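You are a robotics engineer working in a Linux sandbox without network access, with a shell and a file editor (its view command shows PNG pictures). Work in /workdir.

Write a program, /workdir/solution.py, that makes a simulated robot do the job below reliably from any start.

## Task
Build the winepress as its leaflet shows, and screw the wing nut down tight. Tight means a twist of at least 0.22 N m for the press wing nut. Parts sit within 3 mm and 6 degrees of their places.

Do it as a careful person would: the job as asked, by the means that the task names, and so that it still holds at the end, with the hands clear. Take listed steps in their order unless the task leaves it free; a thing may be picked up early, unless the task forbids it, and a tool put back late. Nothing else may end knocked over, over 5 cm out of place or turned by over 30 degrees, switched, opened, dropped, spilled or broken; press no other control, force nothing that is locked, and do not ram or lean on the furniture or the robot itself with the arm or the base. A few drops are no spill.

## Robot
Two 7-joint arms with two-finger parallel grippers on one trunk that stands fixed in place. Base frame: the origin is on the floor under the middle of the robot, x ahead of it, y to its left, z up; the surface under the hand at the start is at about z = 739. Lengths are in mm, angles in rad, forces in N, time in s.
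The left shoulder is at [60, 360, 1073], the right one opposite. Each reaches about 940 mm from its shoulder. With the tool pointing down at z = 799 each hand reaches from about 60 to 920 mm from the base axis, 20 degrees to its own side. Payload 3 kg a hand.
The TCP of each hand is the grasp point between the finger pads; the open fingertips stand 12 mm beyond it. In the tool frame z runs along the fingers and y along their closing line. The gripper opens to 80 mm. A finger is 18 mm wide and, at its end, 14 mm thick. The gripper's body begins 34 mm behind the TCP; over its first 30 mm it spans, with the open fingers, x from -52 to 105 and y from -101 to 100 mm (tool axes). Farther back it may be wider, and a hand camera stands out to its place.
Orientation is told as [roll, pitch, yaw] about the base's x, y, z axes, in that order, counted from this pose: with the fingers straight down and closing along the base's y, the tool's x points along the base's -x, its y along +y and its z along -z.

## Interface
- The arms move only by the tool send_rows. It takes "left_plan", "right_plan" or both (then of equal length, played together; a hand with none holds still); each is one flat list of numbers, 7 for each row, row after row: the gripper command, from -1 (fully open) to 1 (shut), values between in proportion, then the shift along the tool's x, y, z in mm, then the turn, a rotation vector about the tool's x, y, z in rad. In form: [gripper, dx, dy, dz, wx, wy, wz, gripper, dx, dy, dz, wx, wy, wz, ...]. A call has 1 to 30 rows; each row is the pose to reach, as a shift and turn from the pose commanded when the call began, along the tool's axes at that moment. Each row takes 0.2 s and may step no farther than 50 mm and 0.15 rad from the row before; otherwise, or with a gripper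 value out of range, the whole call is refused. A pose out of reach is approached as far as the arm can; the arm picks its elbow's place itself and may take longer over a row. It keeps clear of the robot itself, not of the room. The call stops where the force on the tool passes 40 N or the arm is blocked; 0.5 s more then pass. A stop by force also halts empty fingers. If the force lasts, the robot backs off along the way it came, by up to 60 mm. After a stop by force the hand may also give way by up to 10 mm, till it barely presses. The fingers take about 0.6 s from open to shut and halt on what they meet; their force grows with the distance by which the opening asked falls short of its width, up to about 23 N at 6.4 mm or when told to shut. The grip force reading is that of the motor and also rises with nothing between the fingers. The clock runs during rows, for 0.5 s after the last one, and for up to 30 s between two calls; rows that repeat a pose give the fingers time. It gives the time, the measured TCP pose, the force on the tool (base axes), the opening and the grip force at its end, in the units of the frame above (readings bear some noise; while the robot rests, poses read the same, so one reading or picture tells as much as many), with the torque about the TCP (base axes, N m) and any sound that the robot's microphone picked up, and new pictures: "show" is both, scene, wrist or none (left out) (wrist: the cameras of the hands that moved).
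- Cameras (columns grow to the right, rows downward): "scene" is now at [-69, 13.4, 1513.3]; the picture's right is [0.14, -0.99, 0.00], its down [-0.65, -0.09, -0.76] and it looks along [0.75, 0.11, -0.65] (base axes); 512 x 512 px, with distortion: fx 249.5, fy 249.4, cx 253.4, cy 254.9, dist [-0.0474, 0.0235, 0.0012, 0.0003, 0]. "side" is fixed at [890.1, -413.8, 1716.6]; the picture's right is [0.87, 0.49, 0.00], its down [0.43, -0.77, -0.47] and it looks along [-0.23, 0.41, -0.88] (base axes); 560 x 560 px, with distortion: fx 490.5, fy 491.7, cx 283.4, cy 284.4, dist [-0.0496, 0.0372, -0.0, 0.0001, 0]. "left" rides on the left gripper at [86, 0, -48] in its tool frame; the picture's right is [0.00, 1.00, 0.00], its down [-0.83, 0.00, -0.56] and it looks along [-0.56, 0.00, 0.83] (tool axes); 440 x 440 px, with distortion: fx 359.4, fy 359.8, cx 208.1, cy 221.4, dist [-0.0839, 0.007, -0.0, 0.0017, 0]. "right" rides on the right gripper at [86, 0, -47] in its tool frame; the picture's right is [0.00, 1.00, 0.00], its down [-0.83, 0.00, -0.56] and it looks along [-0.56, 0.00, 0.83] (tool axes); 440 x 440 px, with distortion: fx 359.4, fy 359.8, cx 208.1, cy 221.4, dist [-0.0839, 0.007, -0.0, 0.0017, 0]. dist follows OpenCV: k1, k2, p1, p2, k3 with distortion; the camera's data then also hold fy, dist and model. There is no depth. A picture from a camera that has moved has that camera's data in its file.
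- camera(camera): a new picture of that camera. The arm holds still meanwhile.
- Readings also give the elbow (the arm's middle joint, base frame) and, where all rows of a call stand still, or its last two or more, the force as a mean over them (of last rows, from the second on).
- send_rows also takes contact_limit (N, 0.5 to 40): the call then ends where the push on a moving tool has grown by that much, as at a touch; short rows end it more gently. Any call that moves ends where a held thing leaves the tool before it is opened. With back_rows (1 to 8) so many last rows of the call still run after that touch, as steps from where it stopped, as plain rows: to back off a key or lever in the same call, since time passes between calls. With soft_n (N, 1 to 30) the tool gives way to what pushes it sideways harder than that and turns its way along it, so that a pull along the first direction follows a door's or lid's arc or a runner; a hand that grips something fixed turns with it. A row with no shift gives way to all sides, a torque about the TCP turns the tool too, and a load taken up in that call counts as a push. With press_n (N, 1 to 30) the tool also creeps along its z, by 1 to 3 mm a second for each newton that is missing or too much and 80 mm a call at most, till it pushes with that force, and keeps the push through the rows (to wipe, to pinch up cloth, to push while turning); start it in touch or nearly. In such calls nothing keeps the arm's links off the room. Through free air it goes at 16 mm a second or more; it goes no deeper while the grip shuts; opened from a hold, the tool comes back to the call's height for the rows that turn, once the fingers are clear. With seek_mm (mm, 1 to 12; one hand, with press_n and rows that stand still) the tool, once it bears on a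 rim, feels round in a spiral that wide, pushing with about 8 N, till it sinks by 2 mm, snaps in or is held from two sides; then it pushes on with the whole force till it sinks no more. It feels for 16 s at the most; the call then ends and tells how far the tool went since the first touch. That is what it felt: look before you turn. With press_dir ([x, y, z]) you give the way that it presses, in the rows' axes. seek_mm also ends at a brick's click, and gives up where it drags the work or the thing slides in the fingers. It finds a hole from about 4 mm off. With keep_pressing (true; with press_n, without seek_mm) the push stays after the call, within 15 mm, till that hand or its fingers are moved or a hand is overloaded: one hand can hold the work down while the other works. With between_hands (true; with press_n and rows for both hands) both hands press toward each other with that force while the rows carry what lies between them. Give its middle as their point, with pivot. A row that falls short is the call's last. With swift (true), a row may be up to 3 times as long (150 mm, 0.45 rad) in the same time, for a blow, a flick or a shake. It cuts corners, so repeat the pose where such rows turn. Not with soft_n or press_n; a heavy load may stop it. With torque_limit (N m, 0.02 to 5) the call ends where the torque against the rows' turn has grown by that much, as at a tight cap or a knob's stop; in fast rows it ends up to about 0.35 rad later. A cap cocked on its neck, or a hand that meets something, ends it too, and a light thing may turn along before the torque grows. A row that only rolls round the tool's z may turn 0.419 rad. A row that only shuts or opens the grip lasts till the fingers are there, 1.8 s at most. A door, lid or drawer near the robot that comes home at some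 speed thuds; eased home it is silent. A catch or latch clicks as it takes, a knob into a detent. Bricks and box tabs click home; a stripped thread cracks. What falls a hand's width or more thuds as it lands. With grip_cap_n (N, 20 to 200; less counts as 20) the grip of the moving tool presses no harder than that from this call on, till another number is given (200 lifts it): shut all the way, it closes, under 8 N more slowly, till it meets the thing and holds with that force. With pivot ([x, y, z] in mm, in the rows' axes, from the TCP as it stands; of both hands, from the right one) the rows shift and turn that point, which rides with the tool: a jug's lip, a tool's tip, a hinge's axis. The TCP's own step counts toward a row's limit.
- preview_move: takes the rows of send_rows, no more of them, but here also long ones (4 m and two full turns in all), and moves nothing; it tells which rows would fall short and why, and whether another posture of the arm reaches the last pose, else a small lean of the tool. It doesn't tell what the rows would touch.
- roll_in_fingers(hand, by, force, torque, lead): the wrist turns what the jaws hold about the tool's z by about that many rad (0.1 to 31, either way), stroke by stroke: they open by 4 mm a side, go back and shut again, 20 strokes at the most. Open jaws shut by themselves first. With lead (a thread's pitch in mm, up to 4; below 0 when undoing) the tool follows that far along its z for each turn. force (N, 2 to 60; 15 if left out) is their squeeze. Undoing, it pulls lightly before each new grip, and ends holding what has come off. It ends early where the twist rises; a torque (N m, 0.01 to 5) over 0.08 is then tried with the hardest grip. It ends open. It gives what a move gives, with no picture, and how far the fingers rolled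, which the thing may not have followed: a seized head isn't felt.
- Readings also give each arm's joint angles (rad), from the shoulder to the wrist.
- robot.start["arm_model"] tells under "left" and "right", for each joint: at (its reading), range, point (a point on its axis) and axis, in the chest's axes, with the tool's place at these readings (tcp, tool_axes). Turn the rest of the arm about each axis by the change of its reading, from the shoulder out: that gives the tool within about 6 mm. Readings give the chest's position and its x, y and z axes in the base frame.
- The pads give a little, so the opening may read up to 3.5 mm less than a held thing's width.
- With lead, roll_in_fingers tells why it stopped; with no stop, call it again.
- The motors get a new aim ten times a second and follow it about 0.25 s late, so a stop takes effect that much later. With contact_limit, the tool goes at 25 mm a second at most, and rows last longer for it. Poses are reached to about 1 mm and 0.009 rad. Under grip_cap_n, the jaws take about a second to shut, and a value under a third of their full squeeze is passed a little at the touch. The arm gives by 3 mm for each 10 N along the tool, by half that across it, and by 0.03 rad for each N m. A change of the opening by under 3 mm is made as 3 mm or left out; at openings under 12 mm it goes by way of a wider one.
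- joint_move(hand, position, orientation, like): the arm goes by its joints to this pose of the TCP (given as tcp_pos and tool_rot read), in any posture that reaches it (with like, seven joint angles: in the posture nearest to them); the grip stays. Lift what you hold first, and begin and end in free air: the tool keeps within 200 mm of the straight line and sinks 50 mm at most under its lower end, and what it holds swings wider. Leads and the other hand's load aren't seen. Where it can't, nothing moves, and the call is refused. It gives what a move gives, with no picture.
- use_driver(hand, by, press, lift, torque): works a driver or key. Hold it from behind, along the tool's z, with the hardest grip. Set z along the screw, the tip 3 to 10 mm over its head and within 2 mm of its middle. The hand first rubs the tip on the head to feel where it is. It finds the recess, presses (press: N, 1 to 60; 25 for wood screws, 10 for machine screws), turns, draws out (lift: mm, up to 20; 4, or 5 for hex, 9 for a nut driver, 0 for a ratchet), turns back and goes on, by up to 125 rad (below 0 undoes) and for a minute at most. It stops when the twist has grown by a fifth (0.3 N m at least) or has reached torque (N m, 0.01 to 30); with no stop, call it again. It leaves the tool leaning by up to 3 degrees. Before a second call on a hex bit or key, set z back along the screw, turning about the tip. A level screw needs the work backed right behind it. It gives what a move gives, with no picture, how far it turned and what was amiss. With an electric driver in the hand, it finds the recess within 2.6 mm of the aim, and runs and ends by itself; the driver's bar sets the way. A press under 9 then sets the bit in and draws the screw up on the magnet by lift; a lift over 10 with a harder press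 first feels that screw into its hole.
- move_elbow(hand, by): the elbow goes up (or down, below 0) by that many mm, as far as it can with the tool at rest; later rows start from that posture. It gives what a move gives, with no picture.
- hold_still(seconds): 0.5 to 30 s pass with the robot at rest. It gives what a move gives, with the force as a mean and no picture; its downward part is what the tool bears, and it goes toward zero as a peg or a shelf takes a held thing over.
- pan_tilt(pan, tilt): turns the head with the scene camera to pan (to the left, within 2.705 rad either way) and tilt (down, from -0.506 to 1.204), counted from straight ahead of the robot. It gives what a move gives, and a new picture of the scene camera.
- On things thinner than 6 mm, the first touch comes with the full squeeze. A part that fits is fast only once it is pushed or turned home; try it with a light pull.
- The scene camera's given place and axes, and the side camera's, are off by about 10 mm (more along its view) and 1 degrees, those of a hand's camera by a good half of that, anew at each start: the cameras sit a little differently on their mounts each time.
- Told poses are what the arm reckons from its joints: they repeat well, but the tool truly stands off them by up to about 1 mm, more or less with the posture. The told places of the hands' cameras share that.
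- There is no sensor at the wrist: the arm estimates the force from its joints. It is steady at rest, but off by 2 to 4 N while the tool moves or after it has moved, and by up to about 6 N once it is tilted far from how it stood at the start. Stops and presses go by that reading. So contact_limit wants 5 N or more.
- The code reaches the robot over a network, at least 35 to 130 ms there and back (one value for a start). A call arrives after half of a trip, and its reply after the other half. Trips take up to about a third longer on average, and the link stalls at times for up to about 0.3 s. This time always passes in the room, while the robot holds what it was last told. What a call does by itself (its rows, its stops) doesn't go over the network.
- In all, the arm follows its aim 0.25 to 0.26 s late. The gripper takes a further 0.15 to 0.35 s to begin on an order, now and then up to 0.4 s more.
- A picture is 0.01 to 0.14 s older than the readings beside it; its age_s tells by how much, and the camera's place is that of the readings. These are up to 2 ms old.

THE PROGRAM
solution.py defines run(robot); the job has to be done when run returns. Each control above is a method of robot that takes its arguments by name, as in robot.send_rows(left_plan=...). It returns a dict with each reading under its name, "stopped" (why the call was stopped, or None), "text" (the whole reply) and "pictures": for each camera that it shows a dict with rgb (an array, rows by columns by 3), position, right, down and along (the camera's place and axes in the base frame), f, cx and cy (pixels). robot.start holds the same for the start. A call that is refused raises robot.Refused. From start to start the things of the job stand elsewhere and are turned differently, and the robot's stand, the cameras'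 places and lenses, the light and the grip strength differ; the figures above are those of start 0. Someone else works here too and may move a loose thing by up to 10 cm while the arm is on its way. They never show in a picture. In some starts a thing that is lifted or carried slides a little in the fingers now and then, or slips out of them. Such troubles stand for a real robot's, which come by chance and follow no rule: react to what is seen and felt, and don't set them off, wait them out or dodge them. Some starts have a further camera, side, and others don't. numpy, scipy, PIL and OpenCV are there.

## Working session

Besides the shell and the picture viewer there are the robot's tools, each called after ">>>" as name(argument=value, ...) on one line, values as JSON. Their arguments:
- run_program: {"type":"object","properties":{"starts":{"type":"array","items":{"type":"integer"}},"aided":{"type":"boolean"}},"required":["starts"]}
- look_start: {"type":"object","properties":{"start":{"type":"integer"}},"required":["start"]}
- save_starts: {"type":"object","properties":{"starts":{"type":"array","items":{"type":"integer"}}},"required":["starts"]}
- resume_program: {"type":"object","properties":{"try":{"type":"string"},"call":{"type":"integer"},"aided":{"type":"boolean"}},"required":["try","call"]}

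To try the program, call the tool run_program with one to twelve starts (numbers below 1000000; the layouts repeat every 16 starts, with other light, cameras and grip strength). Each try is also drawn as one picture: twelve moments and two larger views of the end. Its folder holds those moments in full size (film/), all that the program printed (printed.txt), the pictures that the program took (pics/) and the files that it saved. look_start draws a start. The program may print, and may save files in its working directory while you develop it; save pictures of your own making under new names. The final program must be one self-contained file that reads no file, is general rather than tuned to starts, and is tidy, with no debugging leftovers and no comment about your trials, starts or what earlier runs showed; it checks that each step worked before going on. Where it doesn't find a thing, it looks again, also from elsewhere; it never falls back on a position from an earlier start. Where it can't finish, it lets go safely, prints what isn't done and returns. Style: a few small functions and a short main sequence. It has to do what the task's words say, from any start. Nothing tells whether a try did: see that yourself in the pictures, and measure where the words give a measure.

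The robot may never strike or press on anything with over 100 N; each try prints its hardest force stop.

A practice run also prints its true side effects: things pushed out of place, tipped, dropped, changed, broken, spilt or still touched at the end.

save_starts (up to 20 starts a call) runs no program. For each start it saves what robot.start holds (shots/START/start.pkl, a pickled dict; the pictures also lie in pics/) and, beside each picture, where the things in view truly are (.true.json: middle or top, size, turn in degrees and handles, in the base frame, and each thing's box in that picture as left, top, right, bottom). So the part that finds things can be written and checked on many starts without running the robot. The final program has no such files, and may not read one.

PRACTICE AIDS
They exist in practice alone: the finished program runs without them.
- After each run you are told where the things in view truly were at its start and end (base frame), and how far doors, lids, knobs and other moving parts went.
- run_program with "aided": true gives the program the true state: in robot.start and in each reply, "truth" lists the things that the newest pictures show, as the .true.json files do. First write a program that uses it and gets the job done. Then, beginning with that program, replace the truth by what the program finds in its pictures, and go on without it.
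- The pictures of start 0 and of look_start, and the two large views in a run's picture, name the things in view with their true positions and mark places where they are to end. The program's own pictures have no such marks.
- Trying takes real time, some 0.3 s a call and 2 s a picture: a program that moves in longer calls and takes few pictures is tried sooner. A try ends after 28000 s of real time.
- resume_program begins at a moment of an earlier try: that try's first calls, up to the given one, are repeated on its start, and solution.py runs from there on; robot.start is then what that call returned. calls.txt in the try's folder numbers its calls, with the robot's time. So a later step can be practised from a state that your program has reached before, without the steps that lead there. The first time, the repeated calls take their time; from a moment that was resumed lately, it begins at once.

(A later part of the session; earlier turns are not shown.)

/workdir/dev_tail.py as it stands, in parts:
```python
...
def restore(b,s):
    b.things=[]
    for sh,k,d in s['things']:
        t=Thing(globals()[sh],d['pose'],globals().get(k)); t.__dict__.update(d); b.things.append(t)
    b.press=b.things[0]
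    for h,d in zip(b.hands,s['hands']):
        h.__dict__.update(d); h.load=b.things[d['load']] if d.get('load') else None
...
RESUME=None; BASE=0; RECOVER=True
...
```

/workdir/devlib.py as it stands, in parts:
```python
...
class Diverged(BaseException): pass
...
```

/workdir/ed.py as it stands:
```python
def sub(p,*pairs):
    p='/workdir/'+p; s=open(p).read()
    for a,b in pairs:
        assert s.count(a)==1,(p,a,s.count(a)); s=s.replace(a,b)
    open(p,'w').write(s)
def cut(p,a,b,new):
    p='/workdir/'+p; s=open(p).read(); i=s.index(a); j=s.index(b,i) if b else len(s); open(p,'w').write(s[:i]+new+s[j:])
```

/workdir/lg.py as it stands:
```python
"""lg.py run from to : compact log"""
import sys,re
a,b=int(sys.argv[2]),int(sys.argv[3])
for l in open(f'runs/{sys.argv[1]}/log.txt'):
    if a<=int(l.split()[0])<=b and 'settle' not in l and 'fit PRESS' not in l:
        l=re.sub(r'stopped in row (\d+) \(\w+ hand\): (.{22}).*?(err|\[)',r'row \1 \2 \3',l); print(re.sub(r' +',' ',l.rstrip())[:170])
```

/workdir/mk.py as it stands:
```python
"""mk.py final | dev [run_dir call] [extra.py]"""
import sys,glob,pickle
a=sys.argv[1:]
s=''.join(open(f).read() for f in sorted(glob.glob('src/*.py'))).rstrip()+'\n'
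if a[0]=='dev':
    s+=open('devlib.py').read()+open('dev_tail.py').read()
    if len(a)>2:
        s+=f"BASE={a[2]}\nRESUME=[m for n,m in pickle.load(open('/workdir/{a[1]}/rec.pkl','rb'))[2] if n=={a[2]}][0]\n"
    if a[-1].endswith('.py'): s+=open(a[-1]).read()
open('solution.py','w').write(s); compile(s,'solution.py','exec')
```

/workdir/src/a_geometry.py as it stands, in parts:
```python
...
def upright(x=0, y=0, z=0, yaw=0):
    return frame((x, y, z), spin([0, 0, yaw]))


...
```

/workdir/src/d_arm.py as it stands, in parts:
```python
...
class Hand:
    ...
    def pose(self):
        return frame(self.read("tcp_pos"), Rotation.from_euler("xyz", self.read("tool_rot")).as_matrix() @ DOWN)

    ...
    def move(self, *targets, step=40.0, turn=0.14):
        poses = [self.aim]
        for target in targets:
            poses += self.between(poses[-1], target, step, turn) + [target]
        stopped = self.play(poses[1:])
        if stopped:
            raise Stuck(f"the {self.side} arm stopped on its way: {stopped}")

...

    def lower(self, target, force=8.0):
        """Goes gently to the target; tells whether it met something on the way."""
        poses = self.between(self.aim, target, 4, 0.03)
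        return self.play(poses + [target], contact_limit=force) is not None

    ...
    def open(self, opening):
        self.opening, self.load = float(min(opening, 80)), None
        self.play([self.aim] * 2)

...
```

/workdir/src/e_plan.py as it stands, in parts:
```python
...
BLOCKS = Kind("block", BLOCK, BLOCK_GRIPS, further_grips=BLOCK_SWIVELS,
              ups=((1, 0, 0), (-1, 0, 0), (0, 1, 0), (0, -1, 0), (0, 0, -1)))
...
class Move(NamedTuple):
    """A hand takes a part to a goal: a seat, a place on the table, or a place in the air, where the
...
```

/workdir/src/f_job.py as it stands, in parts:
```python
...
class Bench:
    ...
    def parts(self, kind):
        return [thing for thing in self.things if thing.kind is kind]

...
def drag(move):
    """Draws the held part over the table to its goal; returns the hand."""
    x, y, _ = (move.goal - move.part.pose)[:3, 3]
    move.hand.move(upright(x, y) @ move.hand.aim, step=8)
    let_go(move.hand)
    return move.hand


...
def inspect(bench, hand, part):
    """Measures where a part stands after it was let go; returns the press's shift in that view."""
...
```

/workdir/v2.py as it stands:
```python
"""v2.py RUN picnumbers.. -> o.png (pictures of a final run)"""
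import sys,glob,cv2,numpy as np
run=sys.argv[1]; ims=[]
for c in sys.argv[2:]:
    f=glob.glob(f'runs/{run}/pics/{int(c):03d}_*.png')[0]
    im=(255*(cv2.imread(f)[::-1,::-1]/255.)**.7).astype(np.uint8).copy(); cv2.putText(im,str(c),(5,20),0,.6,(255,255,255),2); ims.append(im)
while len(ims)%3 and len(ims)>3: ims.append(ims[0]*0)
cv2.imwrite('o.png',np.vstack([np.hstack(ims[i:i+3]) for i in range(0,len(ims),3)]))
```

>>> resume_program(try="044_start201", call=1038, aided=true)

```text
start 201: the program ran to its end; ended at 1671 s after 103 calls; force stops 0; side effects: none; picture: runs/049_start201/film.png
truly, at the start (base frame, mm): press stave middle [599.0, 305.0, 798.0], turned -13.0 degrees; press stave middle [648.0, 294.0, 798.0], turned -13.0 degrees; press stave middle [697.0, 283.0, 798.0], turned -13.0 degrees; press stave middle [746.0, 272.0, 798.0], turned -13.0 degrees; press stave middle [795.0, 261.0, 798.0], turned -13.0 degrees; press stave middle [628.0, -81.0, 798.0], turned -5.0 degrees; press stave middle [678.0, -85.0, 798.0], turned -5.0 degrees; press stave middle [728.0, -90.0, 798.0], turned -5.0 degrees; press stave middle [778.0, -94.0, 798.0], turned -5.0 degrees; press stave middle [828.0, -98.0, 798.0], turned -5.0 degrees; press hoop middle [645.0, 471.0, 747.0], turned 9.0 degrees; half moon board middle [583.0, -228.0, 756.0], turned -97.0 degrees; half moon board middle [682.0, -258.0, 756.0], turned -107.0 degrees; notched press block middle [746.0, -168.0, 754.0], turned 5.0 degrees; notched press block middle [838.0, -226.0, 754.0], turned -7.0 degrees; notched press block middle [804.0, -278.0, 754.0], turned 5.0 degrees
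truly, at the end (base frame, mm): press stave middle [774.0, 60.0, 844.0], turned -36.0 degrees; press stave middle [664.0, 60.0, 844.0], turned 36.0 degrees; press stave middle [651.0, 100.0, 844.0], turned 0.0 degrees; press stave middle [664.0, 141.0, 844.0], turned -36.0 degrees; press stave middle [699.0, 166.0, 844.0], turned -72.0 degrees; press stave middle [788.0, 100.0, 844.0], turned 0.0 degrees; press stave middle [776.0, 140.0, 844.0], turned 36.0 degrees; press stave middle [741.0, 166.0, 844.0], turned 72.0 degrees; press stave middle [699.0, 34.0, 844.0], turned 72.0 degrees; press stave middle [741.0, 36.0, 844.0], turned -72.0 degrees; press hoop middle [720.0, 101.0, 869.0], turned 90.0 degrees; half moon board middle [690.0, 100.0, 812.0], turned 90.0 degrees; half moon board middle [750.0, 100.0, 812.0], turned -90.0 degrees; notched press block middle [746.0, 101.0, 864.0], turned 90.0 degrees; notched press block middle [720.0, 126.0, 839.0], turned 0.0 degrees; notched press block middle [694.0, 100.0, 864.0], turned 90.0 degrees
```

```bash
cd /workdir && cut -c1-170 runs/049_start201/log.txt | grep -v "fit PRESS" | head -70
```

```text
1059 HUNT hoop 4 0.62 [720.9 99.6 875.9 y171 l-113.7,138.9] 12
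1059 RELOCATED (720.9 99.7 868.2) [([721.0, 99.0, 869.0], 87.0, 0)] [([721.0, 99.0, 869.0], 87.0, 0)]
1059 TRUE_UP
1059 MOVE hoop left w12 tilt 0.00  [721.0 99.7 860.4 y88 l0.3,-0.4] -> [719.5 100.6 860.4 y90 l-0.0,0.1]
1063 UNWIND left (-2.41 0.81 2.23 2.54 -0.64 1.25 0.24) (-0.35 -0.49 0.05 2.59 0.03 1.03 -0.31) None
1069    fit HOOP 0.77 (0.1 -0.6 -0.4) (-0.1 0.1 0.1)
1076    gap 11.9 force 41.3
1082    fit HOOP 0.76 (-0.2 -0.4 0.0) (-0.5 0.0 0.1)
1082    stands [-0.2 -0.4 122.0 y90 l-0.5,0.0] ([720.0, 101.0, 869.0], 90.0, 0)
1082 MOVE plate left w34 tilt 0.20  [843.9 430.9 739.0 y176 l-0.0,0.1] -> [719.5 100.6 878.4 y-180 l-0.0,0.1]
1088    fit PLATE 0.78 (1.3 -0.4 -0.2) (-0.1 0.0 0.5)
1100    gap 33.8 force 40.9
1109    held 0.82 (-0.5 -0.2 -0.2) (-0.1 -0.6 -0.0)
1115    set_in 0.0
1120    fit PLATE 0.84 (-0.1 0.1 0.3) (-0.6 0.3 0.1)
1120    stands [-0.1 0.1 140.3 y-180 l-0.6,0.3]
1141    checked st83/77/52 st85/84/50 st86/84/44 st80/80/51 st55/77/84! st83/82/54 st76/78/47 st87/87/55 st84/83/49 st71/80/80 ho58/60 bo bo bl82/82 bl79/78 bl82/83 bl pl
1141 DIVERGED stop
```

```bash
cd /workdir && cat > tl.py <<'E'
"""tl.py RUN: timeline of a final run's pictures: number, hand, TCP place"""
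import sys,glob,json,os,numpy as np
run=sys.argv[1]
fs=sorted(glob.glob(f'runs/{run}/pics/*.json'),key=lambda f:int(os.path.basename(f).split('_')[0]))
cams=[l.split() for l in open(f'runs/{run}/calls.txt') if 'camera' in l]
fs=[f for f in fs if not os.path.basename(f).startswith('000')]
S=.597; R=np.array([[0,1,0],[-np.cos(S),0,-np.sin(S)],[-np.sin(S),0,np.cos(S)]]).T
out=[]
for f,c in zip(fs,cams):
    p=json.load(open(f)); T=np.array([p['right'],p['down'],p['along']]).T@R.T; t=np.array(p['position'])-T@[86,0,-47.5]
    n,side=os.path.basename(f)[:-5].split('_'); out.append(f'{c[0]}/{int(n)}{side[0]}({t[0]:.0f},{t[1]:.0f},{t[2]:.0f})')
print(' '.join(out))
E
python tl.py 042_start208
```

```text
3/3l(680,430,1117) 6/7l(679,150,1117) 9/10l(612,140,1067) 12/14l(658,122,1047) 15/18l(659,27,951) 18/21l(663,119,977) 21/25l(724,190,950) 24/29l(620,136,940) 28/34r(649,-301,1118) 31/37r(648,-81,1118) 34/41r(611,61,1068) 37/45r(752,12,951) 40/48r(676,66,977) 43/52r(652,156,951) 46/56r(639,40,941) 53/65r(662,-248,828) 71/86r(754,74,881) 74/89r(753,74,856) 85/102r(746,73,883) 94/113l(556,-219,828) 111/132l(688,73,882) 114/136l(688,73,858) 125/148l(694,74,884) 134/159r(780,-229,815) 152/178r(691,72,886) 155/182r(692,73,860) 158/185r(691,72,860) 161/188r(691,72,860) 170/198r(693,73,900) 176/204r(782,-274,815) 194/224r(692,125,885) 197/227r(692,125,860) 206/237r(692,125,899) 212/243r(837,-331,816) 228/261r(693,72,913) 231/264r(693,72,887) 242/276r(694,72,924) 248/283r(771,-177,835) 266/302r(690,-179,820) 269/305r(690,-179,795) 275/311r(691,-179,834) 281/318r(691,-179,834) 295/332r(610,-179,832) 304/342l(583,-180,813) 326/365r(575,-135,989) 331/371r(557,-197,989) 336/376r(608,-236,988) 341/381r(665,-162,988) 350/391l(579,-180,815) 365/407l(746,126,910) 368/410l(746,126,885) 376/418l(747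,125,923) 382/424l(675,59,988) 387/430l(662,121,988) 392/435l(714,156,987) 397/440l(767,78,988) 403/446l(899,256,887) 422/466l(699,165,929) 425/469l(699,164,904) 436/481l(699,165,940) 445/490r(814,-92,896) 468/514r(755,-25,978) 473/519r(760,-111,989) 478/524r(811,-181,977) 483/529r(835,-85,995) 490/537r(814,-92,899) 505/552r(741,33,942) 508/555r(741,33,917) 511/559r(740,33,918) 522/570r(740,34,952) 531/579l(848,255,895) 549/598l(742,165,938) 552/601l(742,165,912) 563/612l(741,165,948) 572/621r(763,-96,895) 590/640r(698,35,938) 593/643r(698,35,913) 604/654r(698,34,949) 613/663l(798,256,896) 631/682l(665,140,937) 634/685l(665,140,912) 642/693l(663,140,948) 652/703l(715,-100,898) 666/718l(777,140,939) 669/721l(777,140,914) 680/732l(777,140,949) 686/738l(749,257,895) 704/757l(652,99,939) 707/760l(652,98,914) 710/763l(652,98,913) 719/772l(651,99,949) 725/778l(665,-102,895) 743/796l(790,99,938) 746/800l(790,99,913) 757/811l(790,99,948) 763/817l(698,257,895) 781/835l(666,58,936) 784/838l(666,58,911) 795/849l(666,57,948) 801/856l(617,-105,895) 817/872l(777,58,939) 820/875l(777,58,914) 831/886l(775,58,947) 837/892l(675,58,988) 842/897l(661,120,989) 847/902l(714,156,989) 852/908l(766,79,988) 858/914l(636,467,817) 876/932l(721,191,950) 879/935l(720,191,925) 882/938l(718,191,923) 893/950l(717,191,962) 899/956l(715,194,931) 917/974l(721,193,931) 923/980l(913,395,817) 941/999l(722,98,978) 944/1002l(722,98,953) 955/1013l(720,99,958) 961/1019l(676,58,989) 966/1024l(661,120,988) 971/1029l(714,156,988) 976/1034l(766,79,988) 985/1044r(639,-335,813) 1001/1060r(722,98,973) 1004/1063r(722,98,948) 1015/1074r(721,98,983) 1023/1082l(721,99,982) 1037/1097l(720,99,980) 1052/1112l(720,98,979) 1067/1127l(720,99,978) 1078/1139l(721,99,977) 1093/1154l(721,99,976) 1108/1169l(721,99,976) 1123/1185l(721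,100,975) 1138/1200l(720,99,974) 1153/1215l(721,99,974) 1168/1231l(720,99,972) 1183/1246l(722,99,972) 1200/1263l(721,100,971) 1235/1299l(676,58,988) 1240/1304l(661,120,988) 1245/1309l(714,156,988) 1250/1314l(766,78,988)
```

```bash
cd /workdir && python v2.py 042_start208 318 332 342 371 490 519; sed -n 281,326p runs/042_start208/calls.txt | awk '{printf "%s:%.1f%s ", $1, $2-p, substr($4,1,1); p=$2}'; echo; sed -n 445,468p runs/042_start208/calls.txt | awk '{printf "%s:%.1f%s ", $1, $2-p, substr($4,1,1); p=$2}'
```

```text
281:432.4c 282:1.5s 283:2.1s 284:1.0s 285:0.9s 286:1.0s 287:0.9s 288:1.0s 289:1.8s 290:2.8s 291:1.7s 292:1.3s 293:1.2s 294:1.0h 295:0.1c 296:1.7s 297:3.2s 298:1.0s 299:1.1s 300:1.0s 301:5.5s 302:0.9s 303:1.1h 304:0.0c 305:1.4s 306:1.0s 307:0.9s 308:1.0s 309:0.9s 310:2.2s 311:0.9s 312:1.4s 313:1.3s 314:2.5s 315:1.3s 316:1.4s 317:1.1s 318:1.0s 319:5.3s 320:1.0s 321:1.7s 322:1.0s 323:2.9s 324:0.9s 325:1.1h 326:0.0c 
445:682.3c 446:1.4s 447:0.9s 448:1.0s 449:0.9s 450:1.0s 451:2.1s 452:1.0s 453:0.9s 454:1.0s 455:0.9s 456:1.1s 457:1.4s 458:1.3s 459:1.8s 460:1.2s 461:1.3s 462:1.1s 463:1.8s 464:1.0s 465:1.9s 466:0.9s 467:1.1h 468:0.0c 
```

View /workdir/o.png

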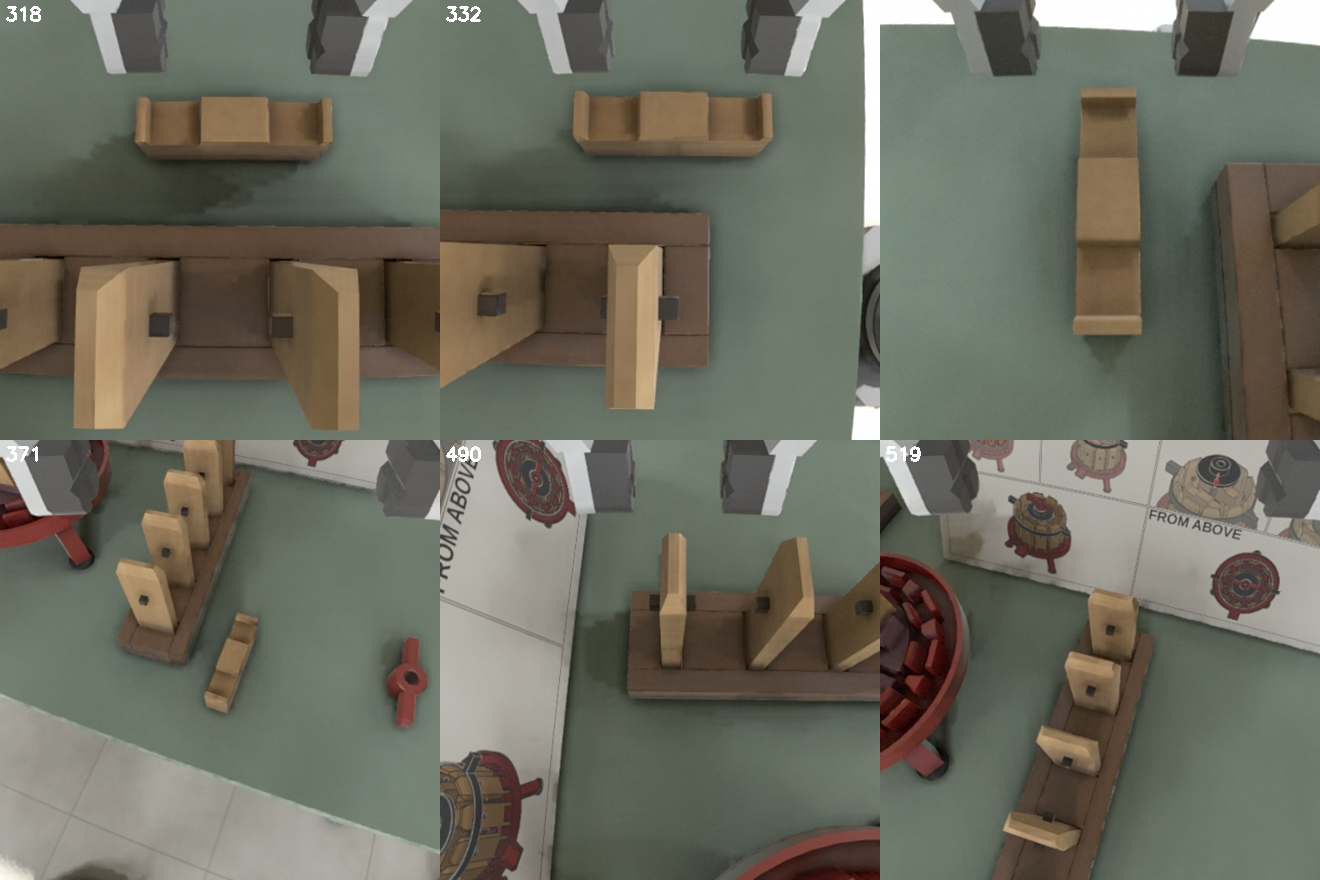

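```bash
cd /workdir && sed -n 248,282p runs/042_start208/calls.txt | awk '{printf "%s:%.1f%s ", $1, $2-p, substr($4,1,1); p=$2}'; echo; python lg.py 043_start208 200 330 | cut -c1-170; python v2.py 042_start208 283 302 305
```

```text
248:372.4c 249:1.4s 250:1.0s 251:0.9s 252:0.9s 253:1.0s 254:2.1s 255:1.0s 256:0.9s 257:1.0s 258:0.9s 259:0.9s 260:1.9s 261:4.8s 262:2.2s 263:1.3s 264:1.0s 265:1.0h 266:0.1c 267:1.4s 268:1.0h 269:0.1c 270:2.2s 271:1.2s 272:1.3s 273:1.2s 274:1.0h 275:0.1c 276:22.3s 277:0.9s 278:1.0s 279:1.0s 280:1.0h 281:0.0c 282:1.5s 
 203 fit BLOCK 0.92 (-0.4 1.0 -0.4) (0.0 -0.1 -0.1)
 211 gap 20.0 force 27.1
 221 held 0.80 (0.5 -1.1 -0.3) (0.1 -0.2 -0.1)
 227 set_in -0.7
 232 fit BLOCK 0.85 (0.5 0.3 -0.5) (0.5 0.3 -0.2)
 232 stands [-25.6 0.3 109.5 y90 l0.5,0.3]
 232 MOVE block right w30 tilt 0.50 RELAY [772.0 -176.9 739.0 y-177 l-0.0,-0.0] -> [650.8 -246.9 739.0 y-177 l-0.0,-0.0]
 238 fit BLOCK 0.96 (-0.6 0.4 -0.8) (-0.1 -0.0 -0.3)
 250 gap 29.0 force 15.9
 256 fit BLOCK 0.87 (-2.6 -0.0 -0.1) (0.0 0.3 0.1)
 256 stands [648.5 -246.4 738.2 y-177 l-0.0,-0.2] ([649.0, -245.0, 754.0], 3.0, 0)
 256 MOVE block left w20.2 tilt 0.40 [648.5 -246.4 738.2 y-177 l-0.0,-0.2] -> [746.3 99.8 848.6 y90 l-0.0,-0.0]
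 265 fit BLOCK 0.96 (0.8 1.2 0.4) (-0.0 -0.0 0.3)
 277 gap 19.6 force 27.4
 287 held 0.79 (-0.7 -0.8 1.4) (0.1 0.6 -0.1)
 293 set_in 0.1
 298 fit BLOCK 0.90 (-0.1 -0.5 -0.1) (-0.4 0.0 0.1)
 298 stands [26.0 -0.5 109.9 y90 l-0.4,0.0] ([746.0, 100.0, 864.0], -90.0, 0)
 319 checked bo82/83 bo76/73 bl81/80 bl79/79 bl80/81 bl83/80
 319 MOVE stave left w34 tilt 0.35 [898.2 255.9 748.9 y180 l-0.0,0.1] -> [698.8 165.3 794.5 y108 l-0.0,-0.0]
 325 fit STAVE 0.93 (0.8 0.2 0.8) (-0.0 -0.0 0.1)
```

View /workdir/o.png

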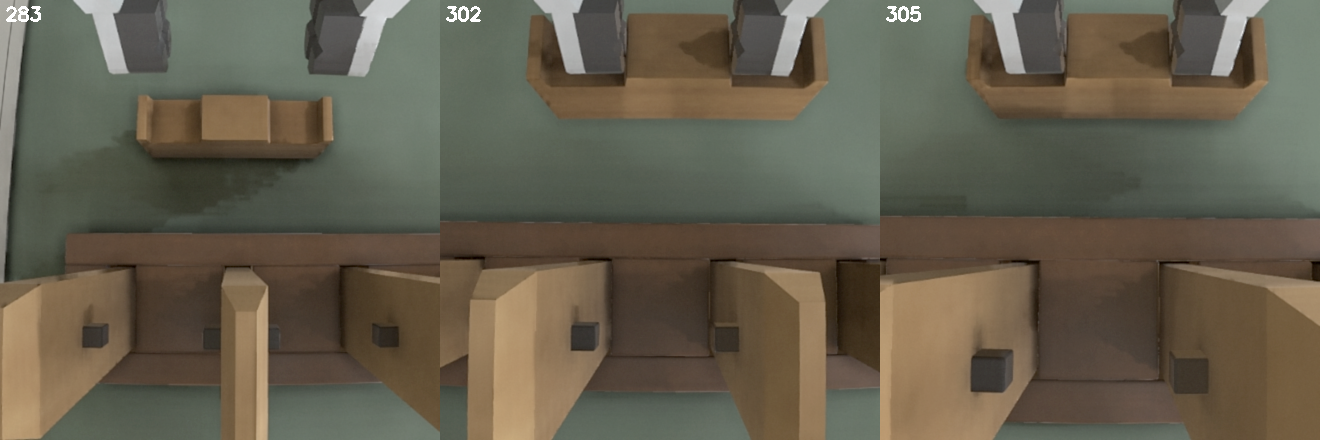

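```bash
cd /workdir && cat > solution.py <<'E'
def run(robot):
    s=robot.start
    print(s['stopped'])
    print('\n'.join(l for l in s['text'].split('\n') if not l.startswith('left'))[:1500])
    for t in s.get('truth') or []:
        if 'block' in t['name']: print(t)
    robot.camera(camera='right'); robot.camera(camera='scene')
E
```

```text
(no output)
```

>>> resume_program(try="042_start208", call=261, aided=true)

```text
start 208: the program ran to its end; ended at 391 s after 2 calls; force stops 1, the hardest at 40 N; side effects: gp block is still touched; picture: runs/050_start208/film.png
truly, at the start (base frame, mm): press stave middle [698.0, 258.0, 798.0], turned 0.0 degrees; press stave middle [748.0, 258.0, 798.0], turned 0.0 degrees; press stave middle [798.0, 257.0, 798.0], turned 0.0 degrees; press stave middle [848.0, 257.0, 798.0], turned 0.0 degrees; press stave middle [898.0, 256.0, 798.0], turned 0.0 degrees; press stave middle [615.0, -104.0, 798.0], turned 4.0 degrees; press stave middle [665.0, -100.0, 798.0], turned 4.0 degrees; press stave middle [715.0, -97.0, 798.0], turned 4.0 degrees; press stave middle [765.0, -94.0, 798.0], turned 4.0 degrees; press stave middle [815.0, -91.0, 798.0], turned 4.0 degrees; press hoop middle [721.0, 433.0, 747.0], turned -22.0 degrees; half moon board middle [560.0, -244.0, 756.0], turned -89.0 degrees; half moon board middle [661.0, -220.0, 756.0], turned -77.0 degrees; notched press block middle [771.0, -175.0, 754.0], turned 3.0 degrees; notched press block middle [806.0, -223.0, 754.0], turned 8.0 degrees; notched press block middle [807.0, -278.0, 754.0], turned -12.0 degrees
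truly, at the end (base frame, mm): press stave middle [698.0, 258.0, 798.0], turned 0.0 degrees; press stave middle [748.0, 258.0, 798.0], turned 0.0 degrees; press stave middle [798.0, 257.0, 798.0], turned 0.0 degrees; press stave middle [848.0, 257.0, 798.0], turned 0.0 degrees; press stave middle [898.0, 256.0, 798.0], turned 0.0 degrees; press stave middle [615.0, -104.0, 798.0], turned 4.0 degrees; press stave middle [665.0, -100.0, 798.0], turned 4.0 degrees; press stave middle [715.0, -97.0, 798.0], turned 4.0 degrees; press stave middle [765.0, -94.0, 798.0], turned 4.0 degrees; press stave middle [815.0, -91.0, 798.0], turned 4.0 degrees; press hoop middle [721.0, 433.0, 747.0], turned -22.0 degrees; half moon board middle [690.0, 99.0, 812.0], turned 90.0 degrees; half moon board middle [750.0, 101.0, 812.0], turned -90.0 degrees; notched press block middle [650.0, -246.0, 754.0], turned 4.0 degrees; notched press block middle [721.0, 74.0, 839.0], turned 1.0 degrees; notched press block middle [720.0, 126.0, 839.0], turned 1.0 degrees
stopped in row 19 (right hand): the force on the tool passed its limit at 40 N (the readings are from after the stop); the commanded pose is now the measured one
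t: 391.1
right_tcp_pos: [650.6, -248.0, 779.4]
right_tool_rot: [-0.002, 0.494, -1.51]
right_force: [0.6, 0.5, 0.9]
right_torque: [0.09, 0.14, 0.31]
right_finger_gap: 29.0
right_grip_force: 16.2
right_joint angles: [0.389, 0.688, -0.307, 1.922, 1.037, 0.826, 0.827]
right_elbow: [311.0, -284.0, 1266.9]
right joints allow a turn about the tool's z of: [1.222, -5.76]
chest position: [0.1, 0.0, 1072.9]
chest axes: [[1.0, 0.0, 0.0], [0.0, 1.0, 0.0], [0.0, 0.0, 1.0]]
head pan, tilt: [0.101, 0.764]
stops so far: 1, the hardest at 40 N
stopped in row 19 (right hand): the force on the tool passed its limit at 40 N (the readings are from after the stop); the commanded pose is now the measured one
{'name': 'notched press block', 'centre': [650.0, -246.0, 754.0], 'size': [84.0, 20.0, 30.0], 'yaw': 4.0, 'tilt': 0, 'foot_top_z': [739.0, 769.0]}
{'name': 'notched press block', 'centre': [721.0, 74.0, 839.0], 'size': [84.0, 20.0, 30.0], 'yaw': 1.0, 'tilt': 0, 'foot_top_z': [824.0, 854.0]}
{'name': 'notched press block', 'centre': [720.0, 126.0, 839.0], 'size': [84.0, 20.0, 30.0], 'yaw': 1.0, 'tilt': 0, 'foot_top_z': [824.0, 854.0]}
```

```bash
cd /workdir && sed -i 's/\.lower(/.ease(/; s/def lower(self/def ease(self/' src/*.py && python - <<'E'
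from ed import *
sub('src/f_job.py',
('''    """Draws the held part over the table to its goal; returns the hand."""''','''    """Draws the held part over the table to its goal, or till it meets something; returns the hand."""'''),
('''    move.hand.move(upright(x, y) @ move.hand.aim, step=8)
''','''    move.hand.ease(upright(x, y) @ move.hand.aim, force=15)
'''))
E
grep -n "\.ease(\|def ease\|lower" src/*.py dev_tail.py
cat > drag208.py <<'E'
BASE=260
def survey(b):
    LAST['bench']=b; restore(b,RESUME)
    for h in b.hands: h.reading=dict(REC.start); h.aim=h.pose
    h=b.hands[1]; h.opening=27.5; p=min(b.parts(BLOCKS),key=lambda p:norm(p.pose[:2,3]-(772,-177))); h.load=p; h.held=inv(h.pose)@p.pose
    goal=p.pose.copy(); goal[:2,3]=(650.8,-246.9)
    drag(Move(h,p,None,goal)); inspect(b,h,p); raise Diverged('stop')
E
python mk.py dev runs/043_start208 232 drag208.py
```

```text
src/d_arm.py:154:    def ease(self, target, force=8.0):
src/f_job.py:260:    if hand.ease(drawn_back(target, 2)) and apart(hand.pose, target)[0] > 4:
src/f_job.py:322:    hand.ease(raised(move.release, -beyond) @ inv(hand.held))
src/f_job.py:369:        if not taker.ease(pose @ grip.pose) or apart(taker.pose, pose @ grip.pose)[0] < 4:
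src/f_job.py:381:    move.hand.ease(upright(x, y) @ move.hand.aim, force=15)
src/f_job.py:389:    hand.ease(raised(move.part.pose @ move.grip.pose, -8), force=6)
src/f_job.py:447:    move.hand.ease(seen_shift(bench, view) @ move.goal @ move.grip.pose, force=12)
src/f_job.py:627:                hand.ease(raised(hand.aim, TABLE + 15 - hand.aim[2, 3]))
```

>>> resume_program(try="042_start208", call=260, aided=true)

```text
start 208: the program ran to its end; ended at 400 s after 7 calls; force stops 0; side effects: none; picture: runs/051_start208/film.png
truly, at the start (base frame, mm): press stave middle [698.0, 258.0, 798.0], turned 0.0 degrees; press stave middle [748.0, 258.0, 798.0], turned 0.0 degrees; press stave middle [798.0, 257.0, 798.0], turned 0.0 degrees; press stave middle [848.0, 257.0, 798.0], turned 0.0 degrees; press stave middle [898.0, 256.0, 798.0], turned 0.0 degrees; press stave middle [615.0, -104.0, 798.0], turned 4.0 degrees; press stave middle [665.0, -100.0, 798.0], turned 4.0 degrees; press stave middle [715.0, -97.0, 798.0], turned 4.0 degrees; press stave middle [765.0, -94.0, 798.0], turned 4.0 degrees; press stave middle [815.0, -91.0, 798.0], turned 4.0 degrees; press hoop middle [721.0, 433.0, 747.0], turned -22.0 degrees; half moon board middle [560.0, -244.0, 756.0], turned -89.0 degrees; half moon board middle [661.0, -220.0, 756.0], turned -77.0 degrees; notched press block middle [771.0, -175.0, 754.0], turned 3.0 degrees; notched press block middle [806.0, -223.0, 754.0], turned 8.0 degrees; notched press block middle [807.0, -278.0, 754.0], turned -12.0 degrees
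truly, at the end (base frame, mm): press stave middle [698.0, 258.0, 798.0], turned 0.0 degrees; press stave middle [748.0, 258.0, 798.0], turned 0.0 degrees; press stave middle [798.0, 257.0, 798.0], turned 0.0 degrees; press stave middle [848.0, 257.0, 798.0], turned 0.0 degrees; press stave middle [898.0, 256.0, 798.0], turned 0.0 degrees; press stave middle [615.0, -104.0, 798.0], turned 4.0 degrees; press stave middle [665.0, -100.0, 798.0], turned 4.0 degrees; press stave middle [715.0, -97.0, 798.0], turned 4.0 degrees; press stave middle [765.0, -94.0, 798.0], turned 4.0 degrees; press stave middle [815.0, -91.0, 798.0], turned 4.0 degrees; press hoop middle [721.0, 433.0, 747.0], turned -22.0 degrees; half moon board middle [690.0, 99.0, 812.0], turned 90.0 degrees; half moon board middle [750.0, 101.0, 812.0], turned -90.0 degrees; notched press block middle [650.0, -245.0, 754.0], turned 4.0 degrees; notched press block middle [721.0, 74.0, 839.0], turned 1.0 degrees; notched press block middle [720.0, 126.0, 839.0], turned 1.0 degrees
```

```bash
cd /workdir; cut -c1-190 runs/051_start208/log.txt
```

```text
 267    fit BLOCK 0.91 (-1.2 0.8 -0.7) (-0.1 0.2 0.2)
 267    stands [650.2 -245.7 738.3 y-176 l-0.1,-0.0] ([650.0, -245.0, 754.0], 4.0, 0)
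 267 DIVERGED stop
```

```bash
cd /workdir && python mk.py dev && awk 'length>120' src/*.py
```

```text
(no output)
```

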